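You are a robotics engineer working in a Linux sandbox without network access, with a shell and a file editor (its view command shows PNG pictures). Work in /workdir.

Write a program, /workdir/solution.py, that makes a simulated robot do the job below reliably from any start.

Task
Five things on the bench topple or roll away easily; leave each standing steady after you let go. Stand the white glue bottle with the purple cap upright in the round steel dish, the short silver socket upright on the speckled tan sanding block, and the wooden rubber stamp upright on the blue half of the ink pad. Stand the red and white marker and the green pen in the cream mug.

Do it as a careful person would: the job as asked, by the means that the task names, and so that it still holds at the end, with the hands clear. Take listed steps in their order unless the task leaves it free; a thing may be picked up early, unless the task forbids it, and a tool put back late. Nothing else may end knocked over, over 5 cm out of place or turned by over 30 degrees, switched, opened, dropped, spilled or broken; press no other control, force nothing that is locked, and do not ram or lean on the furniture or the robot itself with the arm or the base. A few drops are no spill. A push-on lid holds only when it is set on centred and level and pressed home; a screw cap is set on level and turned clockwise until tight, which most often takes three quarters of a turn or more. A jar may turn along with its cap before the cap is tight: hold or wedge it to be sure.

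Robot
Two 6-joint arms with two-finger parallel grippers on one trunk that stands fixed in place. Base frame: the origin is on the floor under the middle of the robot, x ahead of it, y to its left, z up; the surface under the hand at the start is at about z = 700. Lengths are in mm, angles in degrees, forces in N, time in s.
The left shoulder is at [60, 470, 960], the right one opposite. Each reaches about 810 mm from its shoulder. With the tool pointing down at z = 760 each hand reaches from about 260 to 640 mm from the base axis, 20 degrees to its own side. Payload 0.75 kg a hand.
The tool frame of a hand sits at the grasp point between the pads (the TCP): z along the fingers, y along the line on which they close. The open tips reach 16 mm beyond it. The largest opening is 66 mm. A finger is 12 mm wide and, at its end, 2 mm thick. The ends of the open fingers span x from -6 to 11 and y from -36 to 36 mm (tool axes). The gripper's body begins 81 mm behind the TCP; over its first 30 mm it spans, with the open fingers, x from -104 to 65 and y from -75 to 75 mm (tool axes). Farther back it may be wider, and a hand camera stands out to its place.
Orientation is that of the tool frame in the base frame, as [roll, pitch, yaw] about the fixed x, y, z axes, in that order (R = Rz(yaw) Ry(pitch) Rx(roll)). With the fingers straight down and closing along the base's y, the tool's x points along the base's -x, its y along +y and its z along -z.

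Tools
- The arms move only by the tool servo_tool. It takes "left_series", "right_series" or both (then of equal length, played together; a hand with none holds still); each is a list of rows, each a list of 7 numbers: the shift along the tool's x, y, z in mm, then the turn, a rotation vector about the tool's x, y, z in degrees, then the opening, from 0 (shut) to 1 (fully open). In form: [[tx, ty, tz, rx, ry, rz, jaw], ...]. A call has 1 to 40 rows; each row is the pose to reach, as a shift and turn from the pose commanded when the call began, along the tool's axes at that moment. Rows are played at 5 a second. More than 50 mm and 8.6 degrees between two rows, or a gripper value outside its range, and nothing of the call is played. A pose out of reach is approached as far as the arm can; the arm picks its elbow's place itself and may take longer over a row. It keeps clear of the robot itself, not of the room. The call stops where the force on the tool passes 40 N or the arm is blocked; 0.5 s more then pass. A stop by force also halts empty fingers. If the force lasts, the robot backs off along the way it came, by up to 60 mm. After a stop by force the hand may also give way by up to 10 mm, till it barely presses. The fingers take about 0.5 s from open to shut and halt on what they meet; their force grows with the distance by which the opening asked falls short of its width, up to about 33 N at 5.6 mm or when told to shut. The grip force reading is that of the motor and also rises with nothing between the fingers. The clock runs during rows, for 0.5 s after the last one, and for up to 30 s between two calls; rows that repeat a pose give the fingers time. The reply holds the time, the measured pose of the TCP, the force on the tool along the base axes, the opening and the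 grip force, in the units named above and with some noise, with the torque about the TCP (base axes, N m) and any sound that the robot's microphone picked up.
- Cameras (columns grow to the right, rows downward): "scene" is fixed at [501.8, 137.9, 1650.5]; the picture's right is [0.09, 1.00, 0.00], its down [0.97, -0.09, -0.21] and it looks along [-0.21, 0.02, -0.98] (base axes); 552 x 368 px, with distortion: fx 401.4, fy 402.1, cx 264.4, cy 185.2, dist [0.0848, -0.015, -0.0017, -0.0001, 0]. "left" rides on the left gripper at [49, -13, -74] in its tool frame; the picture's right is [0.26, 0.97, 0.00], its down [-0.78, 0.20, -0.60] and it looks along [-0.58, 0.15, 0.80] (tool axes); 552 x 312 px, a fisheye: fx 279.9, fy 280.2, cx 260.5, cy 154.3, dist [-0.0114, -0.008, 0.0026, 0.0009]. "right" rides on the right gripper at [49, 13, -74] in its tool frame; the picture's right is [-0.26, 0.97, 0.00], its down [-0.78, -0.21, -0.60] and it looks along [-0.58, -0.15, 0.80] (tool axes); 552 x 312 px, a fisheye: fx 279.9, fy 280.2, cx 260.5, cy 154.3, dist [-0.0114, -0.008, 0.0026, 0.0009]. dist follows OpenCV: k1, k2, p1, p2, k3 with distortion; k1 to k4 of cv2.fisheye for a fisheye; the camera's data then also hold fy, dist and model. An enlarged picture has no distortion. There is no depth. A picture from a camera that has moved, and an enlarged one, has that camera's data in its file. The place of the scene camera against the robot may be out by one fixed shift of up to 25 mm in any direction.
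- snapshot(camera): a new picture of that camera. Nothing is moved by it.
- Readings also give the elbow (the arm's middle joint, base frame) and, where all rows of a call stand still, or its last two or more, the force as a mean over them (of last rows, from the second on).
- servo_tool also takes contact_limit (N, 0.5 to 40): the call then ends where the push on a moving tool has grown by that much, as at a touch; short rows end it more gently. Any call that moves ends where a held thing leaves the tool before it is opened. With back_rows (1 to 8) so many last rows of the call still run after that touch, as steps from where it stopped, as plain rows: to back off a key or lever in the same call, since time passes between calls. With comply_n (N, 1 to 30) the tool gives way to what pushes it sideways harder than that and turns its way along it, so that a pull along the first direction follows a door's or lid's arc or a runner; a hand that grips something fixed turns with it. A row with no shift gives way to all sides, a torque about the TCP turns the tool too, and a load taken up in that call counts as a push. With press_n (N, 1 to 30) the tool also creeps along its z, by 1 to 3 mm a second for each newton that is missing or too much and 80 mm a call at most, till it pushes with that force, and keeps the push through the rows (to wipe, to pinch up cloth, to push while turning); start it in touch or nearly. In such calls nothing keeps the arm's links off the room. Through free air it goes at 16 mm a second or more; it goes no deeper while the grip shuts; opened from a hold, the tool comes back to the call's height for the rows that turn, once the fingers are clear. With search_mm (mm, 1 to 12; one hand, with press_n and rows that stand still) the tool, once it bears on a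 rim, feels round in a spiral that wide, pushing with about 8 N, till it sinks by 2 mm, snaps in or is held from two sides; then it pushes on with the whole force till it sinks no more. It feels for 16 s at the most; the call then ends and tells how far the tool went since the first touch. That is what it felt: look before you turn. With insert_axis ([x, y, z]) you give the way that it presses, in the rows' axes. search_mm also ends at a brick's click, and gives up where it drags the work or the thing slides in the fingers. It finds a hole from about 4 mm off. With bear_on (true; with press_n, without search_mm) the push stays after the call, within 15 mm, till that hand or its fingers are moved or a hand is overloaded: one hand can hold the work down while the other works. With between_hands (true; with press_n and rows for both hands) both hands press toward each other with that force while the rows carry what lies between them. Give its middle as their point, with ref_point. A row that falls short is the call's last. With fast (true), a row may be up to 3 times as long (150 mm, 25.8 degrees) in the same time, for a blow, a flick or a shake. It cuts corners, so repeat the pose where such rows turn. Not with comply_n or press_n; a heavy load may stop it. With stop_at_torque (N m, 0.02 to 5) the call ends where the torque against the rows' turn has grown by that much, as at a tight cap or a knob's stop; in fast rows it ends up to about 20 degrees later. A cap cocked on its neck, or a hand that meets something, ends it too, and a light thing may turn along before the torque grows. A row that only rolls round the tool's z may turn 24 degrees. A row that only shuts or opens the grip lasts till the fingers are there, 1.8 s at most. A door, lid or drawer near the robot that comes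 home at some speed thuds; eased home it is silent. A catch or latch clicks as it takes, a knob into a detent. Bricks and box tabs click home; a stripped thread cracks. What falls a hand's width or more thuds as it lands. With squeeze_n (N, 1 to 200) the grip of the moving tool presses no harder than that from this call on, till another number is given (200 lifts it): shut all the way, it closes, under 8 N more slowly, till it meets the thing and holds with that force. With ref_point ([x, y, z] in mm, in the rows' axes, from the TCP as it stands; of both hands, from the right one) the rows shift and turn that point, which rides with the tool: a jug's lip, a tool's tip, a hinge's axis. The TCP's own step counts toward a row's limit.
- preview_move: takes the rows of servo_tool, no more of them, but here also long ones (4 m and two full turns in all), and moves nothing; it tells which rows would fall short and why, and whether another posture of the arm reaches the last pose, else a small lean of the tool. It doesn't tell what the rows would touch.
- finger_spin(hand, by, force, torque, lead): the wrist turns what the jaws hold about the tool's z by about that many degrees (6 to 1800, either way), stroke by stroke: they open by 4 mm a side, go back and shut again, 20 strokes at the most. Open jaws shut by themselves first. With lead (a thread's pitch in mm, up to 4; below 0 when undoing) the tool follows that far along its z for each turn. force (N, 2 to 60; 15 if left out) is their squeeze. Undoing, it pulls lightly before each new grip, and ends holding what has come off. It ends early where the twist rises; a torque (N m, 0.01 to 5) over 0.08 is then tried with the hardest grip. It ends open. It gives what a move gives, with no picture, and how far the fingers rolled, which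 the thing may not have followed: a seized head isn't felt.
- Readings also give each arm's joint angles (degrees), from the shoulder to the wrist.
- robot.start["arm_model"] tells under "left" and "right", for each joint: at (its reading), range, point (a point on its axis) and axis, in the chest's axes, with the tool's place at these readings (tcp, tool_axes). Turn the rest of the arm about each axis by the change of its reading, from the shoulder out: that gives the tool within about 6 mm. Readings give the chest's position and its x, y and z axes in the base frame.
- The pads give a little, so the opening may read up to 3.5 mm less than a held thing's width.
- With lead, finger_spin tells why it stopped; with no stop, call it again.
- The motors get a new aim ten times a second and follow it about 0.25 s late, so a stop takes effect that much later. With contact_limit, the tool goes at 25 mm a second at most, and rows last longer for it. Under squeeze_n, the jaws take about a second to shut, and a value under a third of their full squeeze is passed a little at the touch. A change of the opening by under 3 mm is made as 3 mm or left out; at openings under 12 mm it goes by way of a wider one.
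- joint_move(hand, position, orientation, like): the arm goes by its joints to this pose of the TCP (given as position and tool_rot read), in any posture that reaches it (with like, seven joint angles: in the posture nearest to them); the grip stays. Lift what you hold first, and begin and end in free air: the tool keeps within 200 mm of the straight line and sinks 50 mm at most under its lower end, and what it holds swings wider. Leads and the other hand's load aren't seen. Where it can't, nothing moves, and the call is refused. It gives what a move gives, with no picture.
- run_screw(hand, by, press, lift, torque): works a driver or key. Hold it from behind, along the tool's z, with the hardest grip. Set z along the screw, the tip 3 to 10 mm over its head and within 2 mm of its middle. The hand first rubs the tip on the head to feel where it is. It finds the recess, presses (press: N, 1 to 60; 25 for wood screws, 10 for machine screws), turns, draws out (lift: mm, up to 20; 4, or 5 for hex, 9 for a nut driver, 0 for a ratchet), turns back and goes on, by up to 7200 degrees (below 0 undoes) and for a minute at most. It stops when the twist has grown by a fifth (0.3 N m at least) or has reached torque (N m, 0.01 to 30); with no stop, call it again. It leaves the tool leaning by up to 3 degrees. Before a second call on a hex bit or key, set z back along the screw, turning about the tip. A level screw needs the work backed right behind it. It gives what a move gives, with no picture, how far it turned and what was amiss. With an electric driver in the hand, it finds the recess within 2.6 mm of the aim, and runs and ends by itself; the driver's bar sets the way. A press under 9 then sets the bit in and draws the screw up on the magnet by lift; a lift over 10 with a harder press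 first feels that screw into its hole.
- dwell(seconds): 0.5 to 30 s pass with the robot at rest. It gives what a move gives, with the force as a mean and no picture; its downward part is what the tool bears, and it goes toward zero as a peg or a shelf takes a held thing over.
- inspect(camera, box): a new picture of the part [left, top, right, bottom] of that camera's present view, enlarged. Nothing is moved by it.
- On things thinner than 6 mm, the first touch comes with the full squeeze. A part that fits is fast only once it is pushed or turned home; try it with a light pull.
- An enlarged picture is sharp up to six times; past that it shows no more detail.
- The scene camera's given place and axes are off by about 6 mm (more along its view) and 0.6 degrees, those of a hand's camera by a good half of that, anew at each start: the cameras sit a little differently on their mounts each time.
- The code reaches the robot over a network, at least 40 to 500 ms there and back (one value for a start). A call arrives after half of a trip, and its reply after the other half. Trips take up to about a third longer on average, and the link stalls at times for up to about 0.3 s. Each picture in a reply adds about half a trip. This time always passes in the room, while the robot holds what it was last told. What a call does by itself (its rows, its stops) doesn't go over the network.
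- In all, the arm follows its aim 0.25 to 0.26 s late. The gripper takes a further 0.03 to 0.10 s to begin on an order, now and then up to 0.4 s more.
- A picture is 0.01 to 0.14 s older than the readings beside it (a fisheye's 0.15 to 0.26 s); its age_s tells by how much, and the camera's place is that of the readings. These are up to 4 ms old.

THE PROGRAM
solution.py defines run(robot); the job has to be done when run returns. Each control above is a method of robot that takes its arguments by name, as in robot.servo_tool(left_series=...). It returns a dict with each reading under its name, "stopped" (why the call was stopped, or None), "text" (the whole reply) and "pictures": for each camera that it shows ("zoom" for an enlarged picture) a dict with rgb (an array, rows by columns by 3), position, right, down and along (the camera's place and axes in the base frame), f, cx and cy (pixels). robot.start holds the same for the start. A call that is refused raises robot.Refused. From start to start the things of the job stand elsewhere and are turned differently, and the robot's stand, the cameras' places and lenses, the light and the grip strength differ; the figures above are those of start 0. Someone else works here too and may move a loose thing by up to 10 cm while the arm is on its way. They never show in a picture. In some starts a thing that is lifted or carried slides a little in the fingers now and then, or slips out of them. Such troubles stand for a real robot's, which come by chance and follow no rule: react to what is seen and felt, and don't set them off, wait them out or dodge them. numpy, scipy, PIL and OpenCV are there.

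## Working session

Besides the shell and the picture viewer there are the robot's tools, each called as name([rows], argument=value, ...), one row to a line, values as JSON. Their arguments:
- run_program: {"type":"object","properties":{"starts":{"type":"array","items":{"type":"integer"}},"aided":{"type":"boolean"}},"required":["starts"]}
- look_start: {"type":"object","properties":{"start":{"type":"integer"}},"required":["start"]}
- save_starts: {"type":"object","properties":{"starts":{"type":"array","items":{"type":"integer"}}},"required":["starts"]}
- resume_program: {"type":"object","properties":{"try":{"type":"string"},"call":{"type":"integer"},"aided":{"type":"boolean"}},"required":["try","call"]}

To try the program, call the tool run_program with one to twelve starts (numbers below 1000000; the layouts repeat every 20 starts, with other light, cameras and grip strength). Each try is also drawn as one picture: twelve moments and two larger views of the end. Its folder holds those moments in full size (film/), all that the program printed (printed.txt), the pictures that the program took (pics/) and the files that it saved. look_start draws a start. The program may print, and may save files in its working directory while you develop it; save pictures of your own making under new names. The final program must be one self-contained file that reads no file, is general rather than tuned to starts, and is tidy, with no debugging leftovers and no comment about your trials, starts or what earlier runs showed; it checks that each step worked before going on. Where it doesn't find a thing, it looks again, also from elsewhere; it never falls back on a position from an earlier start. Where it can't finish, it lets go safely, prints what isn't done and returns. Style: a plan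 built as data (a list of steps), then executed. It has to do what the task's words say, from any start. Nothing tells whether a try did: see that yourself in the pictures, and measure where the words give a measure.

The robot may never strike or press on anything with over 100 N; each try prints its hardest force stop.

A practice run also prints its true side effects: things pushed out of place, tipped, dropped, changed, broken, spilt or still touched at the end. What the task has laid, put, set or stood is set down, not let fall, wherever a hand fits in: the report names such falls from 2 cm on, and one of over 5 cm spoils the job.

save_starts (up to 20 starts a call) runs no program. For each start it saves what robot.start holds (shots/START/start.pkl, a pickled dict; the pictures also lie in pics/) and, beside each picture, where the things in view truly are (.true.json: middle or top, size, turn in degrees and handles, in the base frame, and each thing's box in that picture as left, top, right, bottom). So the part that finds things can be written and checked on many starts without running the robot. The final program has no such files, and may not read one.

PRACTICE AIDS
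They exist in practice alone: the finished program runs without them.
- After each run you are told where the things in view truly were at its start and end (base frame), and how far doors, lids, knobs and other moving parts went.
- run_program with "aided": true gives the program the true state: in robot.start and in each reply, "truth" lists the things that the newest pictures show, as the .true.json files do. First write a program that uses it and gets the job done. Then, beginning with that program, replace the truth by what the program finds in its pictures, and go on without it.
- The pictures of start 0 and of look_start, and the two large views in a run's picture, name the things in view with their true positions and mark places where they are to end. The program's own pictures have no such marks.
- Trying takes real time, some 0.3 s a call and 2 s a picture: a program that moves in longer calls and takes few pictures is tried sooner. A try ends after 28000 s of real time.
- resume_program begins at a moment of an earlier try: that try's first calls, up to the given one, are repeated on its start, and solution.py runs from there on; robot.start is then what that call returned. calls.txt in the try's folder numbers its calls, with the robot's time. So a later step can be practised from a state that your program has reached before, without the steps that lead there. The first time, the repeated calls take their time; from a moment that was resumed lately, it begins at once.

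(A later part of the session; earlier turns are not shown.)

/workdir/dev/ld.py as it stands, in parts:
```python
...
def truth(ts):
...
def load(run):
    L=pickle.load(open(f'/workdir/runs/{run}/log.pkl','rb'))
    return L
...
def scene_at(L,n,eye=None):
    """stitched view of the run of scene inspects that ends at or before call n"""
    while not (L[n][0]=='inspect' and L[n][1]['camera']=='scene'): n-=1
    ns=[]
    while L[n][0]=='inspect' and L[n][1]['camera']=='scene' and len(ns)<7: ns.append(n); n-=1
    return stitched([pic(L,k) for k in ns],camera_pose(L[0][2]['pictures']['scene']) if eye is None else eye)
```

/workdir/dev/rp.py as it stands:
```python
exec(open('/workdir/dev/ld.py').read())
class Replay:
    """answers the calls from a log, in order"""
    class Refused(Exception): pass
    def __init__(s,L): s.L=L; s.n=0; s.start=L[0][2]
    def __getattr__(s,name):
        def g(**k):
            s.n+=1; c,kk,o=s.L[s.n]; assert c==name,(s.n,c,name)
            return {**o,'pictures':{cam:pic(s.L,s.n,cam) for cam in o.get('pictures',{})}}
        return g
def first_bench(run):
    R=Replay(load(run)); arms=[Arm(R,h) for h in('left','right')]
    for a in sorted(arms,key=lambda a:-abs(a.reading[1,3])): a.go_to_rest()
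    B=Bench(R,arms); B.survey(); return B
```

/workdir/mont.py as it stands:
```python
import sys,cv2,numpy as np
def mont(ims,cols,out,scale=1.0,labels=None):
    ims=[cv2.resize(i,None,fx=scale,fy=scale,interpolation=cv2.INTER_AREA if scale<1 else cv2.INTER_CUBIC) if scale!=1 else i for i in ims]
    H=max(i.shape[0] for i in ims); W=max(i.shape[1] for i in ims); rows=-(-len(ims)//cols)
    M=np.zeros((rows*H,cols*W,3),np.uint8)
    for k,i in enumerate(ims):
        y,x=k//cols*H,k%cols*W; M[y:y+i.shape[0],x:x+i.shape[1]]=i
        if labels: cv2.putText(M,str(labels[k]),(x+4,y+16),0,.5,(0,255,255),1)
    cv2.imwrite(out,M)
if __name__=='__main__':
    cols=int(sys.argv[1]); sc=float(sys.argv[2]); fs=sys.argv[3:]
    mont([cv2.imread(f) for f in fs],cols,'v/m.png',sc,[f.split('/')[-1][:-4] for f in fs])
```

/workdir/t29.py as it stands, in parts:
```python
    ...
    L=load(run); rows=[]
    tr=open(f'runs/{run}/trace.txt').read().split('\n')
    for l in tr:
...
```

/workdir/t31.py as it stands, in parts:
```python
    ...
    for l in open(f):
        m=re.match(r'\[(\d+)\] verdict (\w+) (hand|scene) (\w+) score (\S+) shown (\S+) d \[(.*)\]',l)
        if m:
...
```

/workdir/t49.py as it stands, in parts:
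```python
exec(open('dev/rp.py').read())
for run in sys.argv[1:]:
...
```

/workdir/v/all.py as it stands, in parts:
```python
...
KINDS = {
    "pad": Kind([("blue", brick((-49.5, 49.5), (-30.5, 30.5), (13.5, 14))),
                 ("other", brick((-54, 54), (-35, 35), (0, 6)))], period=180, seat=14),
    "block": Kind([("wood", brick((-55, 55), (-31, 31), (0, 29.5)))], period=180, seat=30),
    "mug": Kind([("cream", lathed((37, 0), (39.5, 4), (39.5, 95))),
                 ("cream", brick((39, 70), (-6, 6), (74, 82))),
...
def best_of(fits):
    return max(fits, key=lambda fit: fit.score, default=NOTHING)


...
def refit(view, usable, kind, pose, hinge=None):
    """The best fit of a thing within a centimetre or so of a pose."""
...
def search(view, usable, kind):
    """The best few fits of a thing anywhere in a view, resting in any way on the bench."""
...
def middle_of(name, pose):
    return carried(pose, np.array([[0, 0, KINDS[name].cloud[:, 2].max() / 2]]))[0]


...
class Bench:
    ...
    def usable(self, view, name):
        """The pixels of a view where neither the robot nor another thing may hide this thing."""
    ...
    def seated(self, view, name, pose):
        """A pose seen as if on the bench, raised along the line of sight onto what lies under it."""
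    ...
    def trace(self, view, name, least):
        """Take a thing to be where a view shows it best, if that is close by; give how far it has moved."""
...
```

```bash
cd /workdir && sed -i 's/ and len(ns)<7: ns.append/ and len(ns)<9: ns.append/' dev/ld.py && cat > t50.py <<'E'
exec(open('dev/rp.py').read())
from dataclasses import replace
import re
name=sys.argv[1]
for run in sys.argv[2:]:
    L=load(run); ns=[int(re.match(r'\[(\d+)\]',l)[1]) for l in open(f'runs/{run}/trace.txt') if '] survey' in l]
    if run<'015' and not run.startswith('010'): ns=[ns[0],ns[-1]]
    if run.startswith('010'): ns=ns[-1:]
    B=first_bench(run); last=None
    for n in ns:
        T={}
        for c,k,o in L[:n+1]: T.update(truth(o.get('truth',[])))
        if last is not None and np.allclose(last,T[name][0]): continue
        last=T[name][0]
        v=scene_at(L,n,B.eye); usable=B.usable(v,name) if n==ns[0] and not run.startswith('010') else v.open; o=[]
        for rest in KINDS[name].rests:
            k=replace(KINDS[name]); k.rests=[rest]
            fits=[refit(v,usable,k,B.seated(v,name,f.pose)) for f in search(v,usable,k)[:4]]
            f=best_of([f for f in fits if np.linalg.norm(middle_of(name,f.pose)[:2]-T[name][0][:2])<50]); o.append(round(float(f.score),2))
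        print(run,n,'tilt',T[name][2],'z',T[name][0][2],o,flush=True)
E
python3 t50.py stamp 015_start15 016_start19 010_start15 010_start19 011_start20 011_start35 011_start36 011_start37 > v/a.txt & python3 t50.py stamp 011_start38 011_start39 011_start41 011_start42 011_start43 011_start44 009_start10 009_start11 009_start12 > v/b.txt; wait; cat v/a.txt v/b.txt
```

```text
015_start15 10 tilt 89 z 716.0 [0.52, 0.78, 0.8]
015_start15 88 tilt 0 z 753.0 [0.58, 0.43, 0.61]
015_start15 212 tilt 0 z 739.0 [0.73, 0.46, 0.59]
015_start15 259 tilt 0 z 753.0 [0.58, 0.42, 0.61]
015_start15 309 tilt 108 z 722.0 [0.0, 0.4, 0.69]
015_start15 360 tilt 0 z 753.0 [0.59, 0.43, 0.6]
016_start19 10 tilt 108 z 722.0 [0.42, 0.47, 0.83]
016_start19 59 tilt 108 z 722.0 [0.62, 0.62, 0.83]
016_start19 105 tilt 108 z 722.0 [0.0, 0.65, 0.79]
016_start19 158 tilt 0 z 753.0 [0.0, 0.0, 0.0]
010_start15 107 tilt 89 z 716.0 [0.52, 0.78, 0.8]
010_start19 107 tilt 108 z 722.0 [0.42, 0.47, 0.82]
011_start20 10 tilt 0 z 739.0 [0.92, 0.0, 0.0]
011_start20 294 tilt 0 z 753.0 [0.6, 0.0, 0.0]
011_start35 10 tilt 0 z 739.0 [0.94, 0.42, 0.0]
011_start35 278 tilt 0 z 753.0 [0.0, 0.0, 0.49]
011_start36 10 tilt 0 z 739.0 [0.9, 0.53, 0.77]
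011_start36 298 tilt 0 z 753.0 [0.0, 0.4, 0.64]
011_start37 8 tilt 0 z 739.0 [0.92, 0.5, 0.63]
011_start37 257 tilt 0 z 753.0 [0.6, 0.38, 0.0]
011_start38 11 tilt 0 z 739.0 [0.91, 0.0, 0.0]
011_start38 283 tilt 0 z 753.0 [0.0, 0.0, 0.0]
011_start39 9 tilt 0 z 739.0 [0.89, 0.42, 0.5]
011_start39 270 tilt 0 z 753.0 [0.0, 0.0, 0.0]
011_start41 8 tilt 0 z 739.0 [0.93, 0.0, 0.0]
011_start41 265 tilt 0 z 753.0 [0.0, 0.0, 0.0]
011_start42 9 tilt 0 z 739.0 [0.93, 0.44, 0.57]
011_start42 268 tilt 0 z 753.0 [0.58, 0.44, 0.61]
011_start43 10 tilt 0 z 739.0 [0.92, 0.53, 0.79]
011_start43 297 tilt 0 z 753.0 [0.0, 0.0, 0.0]
011_start44 10 tilt 0 z 739.0 [0.93, 0.0, 0.0]
011_start44 297 tilt 0 z 753.0 [0.0, 0.0, 0.61]
009_start10 8 tilt 0 z 739.0 [0.95, 0.46, 0.61]
009_start10 314 tilt 0 z 753.0 [0.67, 0.41, 0.55]
009_start11 9 tilt 0 z 739.0 [0.92, 0.45, 0.0]
009_start11 289 tilt 0 z 753.0 [0.65, 0.0, 0.0]
009_start12 9 tilt 0 z 739.0 [0.92, 0.46, 0.57]
009_start12 270 tilt 0 z 753.0 [0.0, 0.43, 0.64]
```

```bash
cd /workdir && ls && cat build.sh && wc -l src/*.py && cat src/a_base.py src/b_things.py
```

```text
build.sh
chk.py
dev
ev.sh
mont.py
pics
runs
shots
solution.py
src
start0
t1.py
t10.py
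t11.py
t12.py
t13.py
t14.py
t15.py
t16.py
t17.py
t18.py
t19.py
t2.py
t20.py
t21.py
t22.py
t23.py
t24.py
t25.py
t26.py
t27.py
t28.py
t29.py
t3.py
t30.py
t31.py
t32.py
t33.py
t34.py
t35.py
t36.py
t37.py
t38.py
t39.py
t4.py
t40.py
t41.py
t42.py
t43.py
t44.py
t45.py
t46.py
t47.py
t48.py
t49.py
t5.py
t50.py
t6.py
t7.py
t8.py
tab.py
tr.sh
ts.sh
v
#!/bin/sh
# ./build.sh [dev]
cd /workdir; cat src/*.py > solution.py; [ "$1" = dev ] && cat dev/tail.py >> solution.py; python3 -c "import ast;ast.parse(open('solution.py').read())"; wc -l solution.py
  105 src/a_base.py
   62 src/b_things.py
  229 src/c1_view.py
  138 src/c2_find.py
   68 src/d_kin.py
  304 src/e_arm.py
  270 src/f_bench.py
  255 src/g_plan.py
  240 src/h_job.py
 1671 total
"""Stand the glue bottle, the socket and the stamp on their places, and two pens in the mug.

The scene camera finds the things and maps the grain of the bench top. A hand's camera matches
that grain, which tells where the hand truly is among the things. Lengths are in mm, angles in
degrees; a pose is a 4 x 4 matrix in the frame of that map, where the bench top is at z = BENCH.
"""
from dataclasses import dataclass, replace
from itertools import islice

import cv2
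import numpy as np
from scipy.optimize import least_squares
from scipy.spatial import cKDTree
from scipy.spatial.transform import Rotation

PLAN = [
    ("bottle", "dish"),
    ("socket", "block"),
    ("stamp", "pad"),
    ("marker", "mug"),
    ("pen", "mug"),
]
TRIES_PER_STEP = 9
BENCH = 700.0


class Setback(Exception):
    """A move or a check came out otherwise than planned."""


# ---------------------------------------------------------------------------------- geometry

UP = np.array([0.0, 0.0, 1.0])


def turn(x=0.0, y=0.0, z=0.0):
    """The pose that only turns, by a rotation vector."""
    T = np.eye(4)
    T[:3, :3] = cv2.Rodrigues(np.radians([x, y, z], dtype=float))[0]
    return T


def shift(x=0.0, y=0.0, z=0.0):
    """The pose that only shifts."""
    T = np.eye(4)
    T[:3, 3] = x, y, z
    return T


def carried(T, points):
    """Points given in the frame (or frames) T, in the frame that T is given in."""
    return points @ np.swapaxes(T[..., :3, :3], -1, -2) + T[..., None, :3, 3]


def twist(A, B):
    """The shift and the rotation vector, along the common axes, that lead from pose A to B."""
    spin = Rotation.from_matrix(B[:3, :3] @ A[:3, :3].T).as_rotvec(degrees=True)
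    return np.r_[B[:3, 3] - A[:3, 3], spin]


def nudged(T, step):
    """Pose T after a twist."""
    return shift(*(T[:3, 3] + step[:3])) @ turn(*step[3:]) @ shift(*-T[:3, 3]) @ T


def line(A, B, spacing=5.0, angle=2.0):
    """Poses on the straight way from A to B."""
    step = twist(A, B)
    count = int(max(np.linalg.norm(step[:3]) / spacing, np.linalg.norm(step[3:]) / angle)) + 2
    return np.array([nudged(A, step * part) for part in np.linspace(0, 1, count)])


def spaced(low, high, spacing):
    return np.linspace(low, high, int(np.ceil(abs(high - low) / spacing)) + 1)


def grid(xs, ys, zs):
    return np.stack(np.meshgrid(xs, ys, zs, indexing="ij"), -1).reshape(-1, 3).astype(float)


def circle(radius, z, count):
    angle = np.linspace(0, 2 * np.pi, count, endpoint=False)
    return np.c_[radius * np.cos(angle), radius * np.sin(angle), np.full(count, float(z))]


def lathed(*profile):
    """Points all over the round body with these (radius, z) corners."""
    rings = [np.linspace(a, b, int(np.hypot(*np.subtract(a, b)) / 8) + 2) for a, b in zip(profile, profile[1:])]
    return np.vstack([circle(radius, z, max(12, int(radius))) for radius, z in np.unique(np.vstack(rings), axis=0)])


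def brick(xs, ys, zs, spacing=8.0):
    """Points all over the box with these (low, high) sides."""
    points = grid(*(spaced(*side, spacing) for side in (xs, ys, zs)))
    return points[((points == points.min(0)) | (points == points.max(0))).any(1)]


def blur(image, sigma):
    return cv2.GaussianBlur(image, (0, 0), sigma)


def ramp(value, low, high):
    return np.clip((value - low) / (high - low), 0, 1)


# ------------------------------------------------------------------------------------ things

@dataclass
class Kind:
    """A thing in its own frame: it stands on the origin, with z up."""

    parts: list             # (colour, points) of its convex parts; the first colour is sought
    rings: tuple = ()       # (radius, z) of round edges, by which bare steel is found
    period: float = 360.0   # the turn about z after which it looks the same; 0 if it is round
    lying: tuple = ()       # the poses in which it may lie on a level through the origin
    stands: bool = True     # whether it stands by itself
    grips: tuple = ()       # heights at which the fingers may take it
    width: float = 0.0      # its width there
    lowest_tip: float = 0.0  # when it stands, the fingertips stay this far above its foot
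    load: float = 0.0       # its mass in kg
    seat: float = 0.0       # the height of the surface that it offers to other things

    def __post_init__(self):
        self.cloud = np.vstack([points for _, points in self.parts])
        self.rests = [np.eye(4)] * self.stands + list(self.lying)


def laid(axis_height, length, lean=0.0):
    """The pose of a thing that lies on its side, with the middle of its axis over the origin."""
    return shift(z=axis_height) @ turn(x=90 - lean) @ shift(z=-length / 2)


OVAL = np.array([1.0, 0.636, 1.0])
KINDS = {
    "pad": Kind([("blue", brick((-49.5, 49.5), (-30.5, 30.5), (13.5, 14))),
                 ("other", brick((-54, 54), (-35, 35), (0, 6)))], period=180, seat=14),
    "block": Kind([("wood", brick((-55, 55), (-31, 31), (0, 29.5)))], period=180, seat=30),
    "mug": Kind([("cream", lathed((37, 0), (39.5, 4), (39.5, 95))),
                 ("cream", brick((39, 70), (-6, 6), (74, 82))),
                 ("cream", brick((68, 75), (-6, 6), (40, 74))),
                 ("cream", brick((39, 66), (-6, 6), (22, 32)))], seat=10),
    "dish": Kind([("other", lathed((63, 0), (75, 42)))], rings=((74.6, 42), (63, 14)), period=0, seat=14),
    "bottle": Kind([("purple", lathed((14.5, 130), (14.5, 146), (6.5, 151))),
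                    ("purple", lathed((6.5, 151), (3, 175))),
                    ("white", np.vstack([lathed((33, 85), (33, 102), (26, 116)) * OVAL, circle(14, 129, 14)])),
                    ("any", lathed((31, 0), (33, 5), (33, 85)) * OVAL)],
                   period=180, lying=(laid(21, 175),), grips=(139,), width=29, lowest_tip=130, load=0.25),
    "stamp": Kind([("wood", lathed((7.5, 37), (14, 52), (15.5, 60), (13.5, 69), (8, 75), (1, 77))),
                   ("wood", lathed((8.7, 15), (7.5, 37))),
                   ("wood", brick((-31, 31), (-15, 15), (10, 15))),
                   ("any", brick((-31, 31), (-15, 15), (0, 10)))],
                  period=180, lying=(laid(15.5, 77), laid(22, 77, -18) @ turn(z=90)),
                  grips=(60,), width=31, lowest_tip=40, load=0.05),
    "marker": Kind([("red", lathed((9, 91), (9, 134), (7, 139))),
                    ("red", lathed((7.5, 0), (8.5, 8))),
                    ("white", lathed((8.5, 8), (8.5, 89)))],
                   lying=(laid(9, 139),), stands=False, grips=(112, 27), width=18, load=0.02),
    "pen": Kind([("green", lathed((5, 50), (5, 133))),
                 ("dark", lathed((4.5, 16), (5, 50))),
                 ("other", lathed((0.5, 0), (4, 16))),
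                 ("other", lathed((2, 133), (2, 142)))],
                lying=(laid(5, 142),), stands=False, grips=(116, 28), width=10, load=0.01),
    "socket": Kind([("other", lathed((13, 0), (13, 28)))], rings=((9.3, 14),), period=0,
                   grips=(17,), width=24, lowest_tip=7, load=0.07),
}
```

```bash
cd /workdir && cat src/c1_view.py src/c2_find.py
```

```text
# ---------------------------------------------------------------------------------- pictures

# colour: hue, its tolerance, and the saturations between which it fades in, against the bench
COLOURS = {
    "purple": (57, 24, 0.15, 0.40),
    "red": (-3, 24, 0.20, 0.55),
    "green": (-133, 32, 0.12, 0.35),
    "blue": (122, 20, 0.25, 0.55),
    "wood": (-54, 24, 0.14, 0.30),
    "cream": (-64, 32, 0.04, 0.11),
}
BENCH_TINT = np.array([-0.06, 0.0])


def camera_pose(picture):
    left, _, right = np.linalg.svd(np.array([picture["right"], picture["down"], picture["along"]], float).T)
    T = shift(*picture["position"])
    T[:3, :3] = left @ right
    return T


def tint_of(rgb):
    """Log red and log blue over green."""
    level = np.log(rgb.astype(np.float32) + 10)
    return level[..., ::2] - level[..., 1:2]


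def bench_tone(pixels):
    """The tint and the grey level of the bench top, which many of these pixels show."""
    tint, grey = tint_of(pixels), pixels.mean(1)
    plain = (grey > 60) & (grey < 225) & (np.abs(tint - BENCH_TINT).max(1) < 0.13)
    if plain.sum() < 200:
        return BENCH_TINT, 130.0
    return np.median(tint[plain], axis=0), np.median(grey[plain])


class View:
    """A picture without distortion, its camera's pose, and the pixels that the robot leaves open."""

    def __init__(self, rgb, pose, f, centre):
        self.rgb, self.pose, self.f, self.centre = rgb, pose, f, np.array(centre, float)
        self.open = (blur(rgb.max(2), 1.5) > 0).astype(np.uint8)
        self.shades = {}

    def project(self, points):
        local = (points - self.pose[:3, 3]) @ self.pose[:3, :3]
        return local[..., :2] / np.maximum(local[..., 2:], 3.0) * self.f + self.centre

    def depth(self, points):
        return (points - self.pose[:3, 3]) @ self.pose[:3, 2]

    def rays(self, pixels):
        """The directions in which pixels look, each one unit deep."""
        flat = (pixels - self.centre) / self.f
        return flat @ self.pose[:3, :2].T + self.pose[:3, 2]

    def on_level(self, pixels, z):
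        rays = self.rays(pixels)
        return self.pose[:3, 3] + rays * (z - self.pose[2, 3]) / np.minimum(rays[..., 2:], -0.02)

    def paint(self, mask, points, value, margin=0.0):
        """Fill the outline of a convex body, grown by a margin, in a mask of this picture."""
        depth = self.depth(points)
        if depth.max() > 3.0:
            hull = cv2.convexHull(np.clip(self.project(points[depth > 3.0]), -4000, 4000).round().astype(np.int32))
            cv2.fillConvexPoly(mask, hull, value)
            if margin:
                cv2.polylines(mask, [hull], True, value, int(2 * margin * self.f / max(depth.mean(), 40)) + 1)

    def from_above(self, image, low, size, z):
        """An image of this view redrawn on a level, one pixel a millimetre, rows along x."""
        points = grid(low[0] + np.arange(size[0]), low[1] + np.arange(size[1]), [z]).reshape(*size, 3)
        pixels = self.project(points).astype(np.float32)
        return cv2.remap(image, pixels, None, cv2.INTER_LINEAR)

    def shade(self, colour):
        """How well each pixel matches a colour, from 0 to 1."""
        if not self.shades:
            soft = blur(self.rgb.astype(np.float32), 0.8)
            bench_tint, bench_grey = bench_tone(self.rgb[self.open > 0][::7])
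            red, blue = np.moveaxis(tint_of(soft) - bench_tint, 2, 0)
            glare = ramp(soft.max(2), 205, 255)
            hue, saturation = np.degrees(np.arctan2(blue, red)), np.hypot(red, blue) * (1 + glare)
            for name, (middle, tolerance, faint, full) in COLOURS.items():
                off = np.abs((hue - middle + 180) % 360 - 180)
                self.shades[name] = ramp(-off, -tolerance - 10, -tolerance + 6) * ramp(saturation, faint, full)
            self.shades["blue"] *= ramp(soft[..., 2] / bench_grey, 0.6, 0.9)
            self.shades["cream"] *= ramp(-saturation, -0.50, -0.36) * ramp(soft[..., 0] / bench_grey, 0.3, 0.5)
            reach = 5 + 10 * self.f / (self.pose[2, 3] - BENCH)
            for name in ("cream", "wood"):
                nearby = cv2.dilate(blur(self.shades[name], 2.0), np.ones((int(reach), int(reach))))
                self.shades[name] = np.maximum(self.shades[name], np.minimum(glare, nearby))
            self.shades["dark"] = ramp(-soft[..., 1] / bench_grey, -0.95, -0.55)
            self.shades["white"] = (ramp(soft.min(2), 1.1 * bench_grey, min(1.5 * bench_grey, 240))
                                    * ramp(-saturation, -0.25, -0.12))
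        return self.shades[colour].astype(np.float32, copy=False)


def view_of(picture, pose):
    return View(picture["rgb"], pose, picture["f"], (picture["cx"], picture["cy"]))


def stitched(pictures, pose):
    """One view out of enlarged pictures that one camera took from one place."""
    f = np.median([picture["f"] for picture in pictures])
    corners = np.vstack([(np.array([(0, 0), p["rgb"].shape[1::-1]]) - (p["cx"], p["cy"])) * f / p["f"]
                         for p in pictures])
    centre, size = -corners.min(0), np.ptp(corners, axis=0).astype(int)
    total = np.zeros((size[1], size[0], 4), np.float32)
    for p in pictures:
        scale = f / p["f"]
        warp = np.c_[scale * np.eye(2), centre - scale * np.array([p["cx"], p["cy"]])]
        weight = np.outer(*(np.minimum(np.hanning(n + 2)[1:-1], 0.2) for n in p["rgb"].shape[:2]))[..., None]
        tile = np.dstack([p["rgb"] * weight, weight]).astype(np.float32)
        total += cv2.warpAffine(tile, warp, tuple(size))
    rgb = total[..., :3] / np.maximum(total[..., 3:], 1e-12)
    return View(rgb.round().clip(0, 255).astype(np.uint8), pose, f, centre)


class BenchMap:
    """The grain of the bench top, by which a hand's camera tells where it is."""

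    LOW, SIZE = np.array([120, -750]), np.array([800, 1500])

    def __init__(self):
        self.total = np.zeros(self.SIZE, np.float32)
        self.weight = np.zeros(self.SIZE, np.float32)

    @staticmethod
    def grain(view, bare, low, size):
        """The fine mottle of the bare bench from above, at an even contrast, and where it is seen."""
        sigma = 0.4 * view.f / (view.pose[2, 3] - BENCH + 40)
        level = np.log(view.from_above(blur(view.rgb.astype(np.float32), sigma), low, size, BENCH) + 6)
        grey = level.mean(2)
        soft = blur(grey, 1.2)
        slope = np.hypot(cv2.Sobel(soft, -1, 1, 0), cv2.Sobel(soft, -1, 0, 1)) / 8
        seen = ((view.from_above(bare, low, size, BENCH) > 0) & (slope < 0.022) & (soft > np.log(50))
                & (soft < np.log(240)) & (np.abs(blur(level - grey[..., None], 1.5)).max(2) < 0.16))
        seen = cv2.erode(seen.astype(np.float32), np.ones((5, 5)))

        def mean(image, sigma):
            return blur(image * seen, sigma) / (blur(seen, sigma) + 1e-4)

        mottle = mean(grey, 1.0) - mean(grey, 4.0)
        mottle -= mean(mottle, 4.0)
        return np.clip(mottle / (np.sqrt(mean(mottle ** 2, 8.0)) + 0.0005), -2.5, 2.5) * seen, seen

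    def add(self, view, bare):
        """Take in a view of the scene camera; give the mask of the bare bench in it."""
        mottle, seen = self.grain(view, bare, self.LOW, self.SIZE)
        self.total += mottle
        self.weight += seen
        return seen.astype(np.uint8)

    def matches(self, view, bare, reach, size):
        """Patches of the bench: where the view puts them, where the map has them, and how alike they are."""
        pixels = np.argwhere(bare[::12, ::12])[:, ::-1] * 12.0
        pixels = pixels[view.rays(pixels)[:, 2] < -0.28 * np.linalg.norm(view.rays(pixels), axis=1)]
        if len(pixels) < 30:
            return np.zeros((0, 5))
        ground = view.on_level(pixels, BENCH)[:, :2]
        low, high = (np.clip(np.percentile(ground, share, axis=0) + pad, self.LOW, self.LOW + self.SIZE).astype(int)
                     for share, pad in ((2, -10), (98, 10)))
        if (high - low).min() <= size:
            return np.zeros((0, 5))
        mottle, seen = self.grain(view, bare, low, high - low)
        stride = int(max(size / 3, np.sqrt(seen.sum() / 90)))
        found = []
        for i in range(0, len(seen) - size, stride):
            for j in range(0, seen.shape[1] - size, stride):
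                patch = np.s_[i:i + size, j:j + size]
                corner = low + (i, j) - self.LOW
                first, last = np.maximum(corner - reach, 0), corner + size + reach
                window = np.s_[first[0]:last[0], first[1]:last[1]]
                weight = self.weight[window]
                if seen[patch].mean() < 0.45 or weight.max() == 0:
                    continue
                shared = cv2.matchTemplate(np.minimum(weight, 1), seen[patch], cv2.TM_CCORR).clip(0.3 * size ** 2)
                alike = cv2.matchTemplate(self.total[window] / np.maximum(weight, 1), mottle[patch], cv2.TM_CCORR)
                place, height = peak(alike / np.sqrt(shared))
                if place is not None:
                    middle = np.argwhere(seen[patch]).mean(0)
                    quality = height / np.sqrt(shared[tuple(place.round().astype(int))])
                    found.append([*(low + (i, j) + middle), *(self.LOW + first + place + middle), quality])
        found = np.reshape(found, (-1, 5))
        return found[found[:, 4] > 0.22]

    def register(self, view, bare, reach):
        """Move a view to where its grain matches the map; give that twist's covariance, or None."""
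        guess, step = view.pose, np.zeros(6)
        for reach, size, tolerance in ((reach, 52, 5.0), (10, 40, 2.0), (5, 32, 1.0)):
            found = self.matches(view, bare, reach, size)
            if len(found) < 6:
                break
            pixels = view.project(np.c_[found[:, :2], np.full(len(found), BENCH)])
            _, agree = cv2.estimateAffine2D(found[:, :2].copy(), found[:, 2:4].copy(),
                                            ransacReprojThreshold=1.5 * tolerance + 0.04 * reach)
            agree = agree[:, 0] > 0

            def misses(step):
                view.pose = nudged(guess, step)
                return view.on_level(pixels, BENCH)[:, :2] - found[:, 2:4]

            def residuals(step):
                weighted = misses(step)[agree] * found[agree, 4:] / (0.25 * tolerance)
                return np.r_[weighted.ravel(), step[:3] / 20, step[3:] / 4]

            for _ in range(3):
                fit = least_squares(residuals, step, loss="soft_l1")
                step = fit.x
                agree = np.linalg.norm(misses(step), axis=1) < 1.3 * tolerance
            if agree.sum() < 6:
                break
        else:
            if agree.mean() > 0.4:
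                return 4 * np.linalg.inv(fit.jac.T @ fit.jac + 1e-4 * np.eye(6))
        view.pose = guess
        return None


def peak(surface):
    """The place of a surface's highest point, between its samples, and its height; None at an edge."""
    i, j = np.unravel_index(surface.argmax(), surface.shape)
    if not (0 < i < len(surface) - 1 and 0 < j < surface.shape[1] - 1):
        return None, surface[i, j]
    before, after = surface[[i - 1, i], [j, j - 1]], surface[[i + 1, i], [j, j + 1]]
    return (i, j) + 0.5 * (after - before) / (2 * surface[i, j] - before - after + 1e-9), surface[i, j]


def probes(view, kind, pose):
    """For each colour of a thing at this pose, points that the view shows on it and just beside it."""
    clouds = [carried(pose, points) for _, points in kind.parts]
    pixels = [view.project(cloud) for cloud in clouds]
    depth = max(view.depth(np.vstack(clouds)).mean(), 40.0)
    low, high = np.vstack(pixels).min(0), np.vstack(pixels).max(0)
    scale = min(1.2 * depth / view.f, 200 / (high - low).max())
    low = low - 7 / scale
    labels = np.full(((high - low) * scale + 8).astype(int)[::-1], -1.0, np.float32)
    for i in np.argsort([-np.linalg.norm(cloud.mean(0) - view.pose[:3, 3]) for cloud in clouds]):
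        hull = cv2.convexHull(((pixels[i] - low) * scale * 16).astype(np.int32))
        cv2.fillConvexPoly(labels, hull, int(i), shift=4)
    colours = np.array([colour for colour, _ in kind.parts] + ["other"])[labels.astype(int)]
    found = []
    for colour in dict.fromkeys(colour for colour, _ in kind.parts if colour not in ("any", "other")):
        on = (colours == colour).astype(np.uint8)
        beside = (cv2.dilate(on, np.ones((9, 9))) > on) & (colours != "any")
        deep = max(np.mean([view.depth(c).mean() for c, part in zip(clouds, kind.parts) if part[0] == colour]), 20)
        sets = []
        for mask in (on > cv2.erode(on, np.ones((13, 13))), beside):
            spots = np.argwhere(mask)[:, ::-1]
            spots = spots[np.unique(np.arange(350) * 0.618034 % 1 * len(spots) // 1).astype(int)] if len(spots) else spots
            sets.append(view.pose[:3, 3] + deep * view.rays(spots / scale + low))
        found.append((colour, *sets))
    return found


def colour_scores(view, usable, kind, pose, shifts):
    """How well a thing's colours fit at each of these level shifts, and how much of it would show."""
    scores, shown = [], []
    for colour, *sets in probes(view, kind, pose):
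        means = []
        for points in sets:
            if len(points) == 0:
                means.append(np.zeros((2, len(shifts))))
                continue
            pixels = view.project(points + shifts[:, None]).astype(np.float32)
            counts = cv2.remap(usable, pixels, None, cv2.INTER_NEAREST)
            match = cv2.remap(view.shade(colour), pixels, None, cv2.INTER_LINEAR)
            share = counts.mean(1)
            means.append(((match * counts).mean(1) / np.maximum(share, 0.5), share))
        scores.append(means[0][0] - means[1][0])
        shown.append(means[0][1])
    return np.average(scores, axis=0, weights=[2.5, 1][:len(scores)]), shown[0]


def ring_scores(view, usable, kind, low, size, z):
    """How well a thing's round edges fit at each place of a level, and how much of them would show."""
    scores, shown = [], []
    red, green, blue = np.moveaxis(np.log(view.rgb + np.float32(10)), 2, 0)
    tones = blur(np.dstack([green, 1.5 * (red - blue)]), 0.3 * view.f / (view.pose[2, 3] - z + 40))
    for radius, height in kind.rings:
        pad = int(radius) + 4
        frame = low - pad, np.add(size, 2 * pad), z + height
        level = blur(view.from_above(tones, *frame), 0.6)
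        counts = cv2.erode(view.from_above(usable, *frame), np.ones((5, 5))).astype(np.float32)
        slope = (cv2.Sobel(level, -1, 0, 1) + 1j * cv2.Sobel(level, -1, 1, 0)) / 8
        edge = counts * (slope ** 2).sum(2) / ((np.abs(slope) ** 2).sum(2) + 0.015 ** 2)
        offset = np.add.outer(np.arange(-pad, pad + 1), 1j * np.arange(-pad, pad + 1))
        band = np.exp(-0.5 * (np.abs(offset) - radius) ** 2)
        radial = band * np.exp(2j * np.angle(offset)) / band.sum()
        share = cv2.filter2D(counts, -1, band / band.sum())[pad:-pad, pad:-pad]
        fit = sum(cv2.filter2D(np.float32(part(edge)), -1, part(radial)) for part in (np.real, np.imag))
        scores.append(fit[pad:-pad, pad:-pad] / np.maximum(share, 0.5))
        shown.append(share)
    return np.mean(scores, axis=0), np.mean(shown, axis=0)


@dataclass
class Sighting:
    pose: np.ndarray
    score: float    # 1 for a perfect fit of which at least half is shown
    shown: float    # the share of the thing that is open to the view


NOTHING = Sighting(np.eye(4), 0.0, 1.0)


def best_of(fits):
    return max(fits, key=lambda fit: fit.score, default=NOTHING)


def best_near(view, usable, kind, pose, step, angles=(0,), hinge=None):
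    """The best fit among some turns of a pose about a hinge's z, and a square of shifts across that."""
    if hinge is None:
        hinge = shift(*carried(pose, kind.cloud).mean(0) if pose[2, 2] < 0.99 else pose[:3, 3])
    shifts = grid(*[step * np.arange(-4, 5)] * 2, [0]) @ hinge[:3, :3].T
    fits = []
    for angle in angles:
        turned = hinge @ turn(z=angle) @ np.linalg.inv(hinge) @ pose
        scores, shown = colour_scores(view, usable, kind, turned, shifts)
        k = np.argmax(scores - 1e-4 * np.linalg.norm(shifts, axis=1))
        fits.append(Sighting(shift(*shifts[k]) @ turned, scores[k], shown[k]))
    return best_of(fits)


def refit(view, usable, kind, pose, hinge=None):
    """The best fit of a thing within a centimetre or so of a pose."""
    if kind.rings:
        low = pose[:2, 3].round() - 12
        scores, shown = ring_scores(view, usable, kind, low, (25, 25), pose[2, 3])
        place, score = peak(scores)
        if place is None:
            return Sighting(pose, min(scores[12, 12], 0.1), shown[12, 12])
        return Sighting(shift(*(low + place), pose[2, 3]), score, shown[tuple(place.astype(int))])
    for step, angle in ((2.5, 8.0), (1.2, 4.0), (0.6, 2.0), (0.3, 1.0)):
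        best = best_near(view, usable, kind, pose, step, angle * np.array([0, -1, 1, -2, 2]), hinge)
        pose = best.pose
    return best


def summits(surface, spacing, least):
    """The places of a surface's eight highest peaks."""
    tops = np.argwhere((surface == cv2.dilate(surface, np.ones((spacing, spacing)))) & (surface > least))
    return sorted(tops, key=lambda top: -surface[tuple(top)])[:8]


def search(view, usable, kind):
    """The best few fits of a thing anywhere in a view, resting in any way on the bench."""
    if kind.rings:
        scores, _ = ring_scores(view, usable, kind, BenchMap.LOW, BenchMap.SIZE, BENCH)
        return [Sighting(shift(*BenchMap.LOW + top, BENCH), scores[tuple(top)], 1.0) for top in summits(scores, 25, 0.2)]
    colour, points = kind.parts[0]
    small = cv2.resize(view.shade(colour) * usable, None, fx=0.25, fy=0.25, interpolation=cv2.INTER_AREA)
    sigma = np.sort(np.ptp(points, axis=0))[1] * 0.08 * view.f / (view.pose[2, 3] - BENCH)
    rough = []
    for top in summits(blur(small, sigma) - 0.7 * blur(small, 2 * sigma), 9, 0.08):
        for rest in kind.rests:
            middle = carried(rest, points).mean(0)
            spot = view.on_level(top[::-1] * 4.0 + 1.5, BENCH + middle[2])
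            if (spot[:2] > BenchMap.LOW).all() and (spot[:2] < BenchMap.LOW + BenchMap.SIZE).all():
                angles = np.arange(0, kind.period, 20) if rest[2, 2] > 0.99 else np.arange(0, 360, 12)
                fits = [best_near(view, usable, kind, shift(*spot) @ turn(z=angle) @ shift(*-middle) @ rest, 4.0)
                        for angle in angles]
                rough += [best_of(fits[:len(fits) // 2]), best_of(fits[len(fits) // 2:])]
    return sorted(rough, key=lambda fit: -fit.score)[:7]
```

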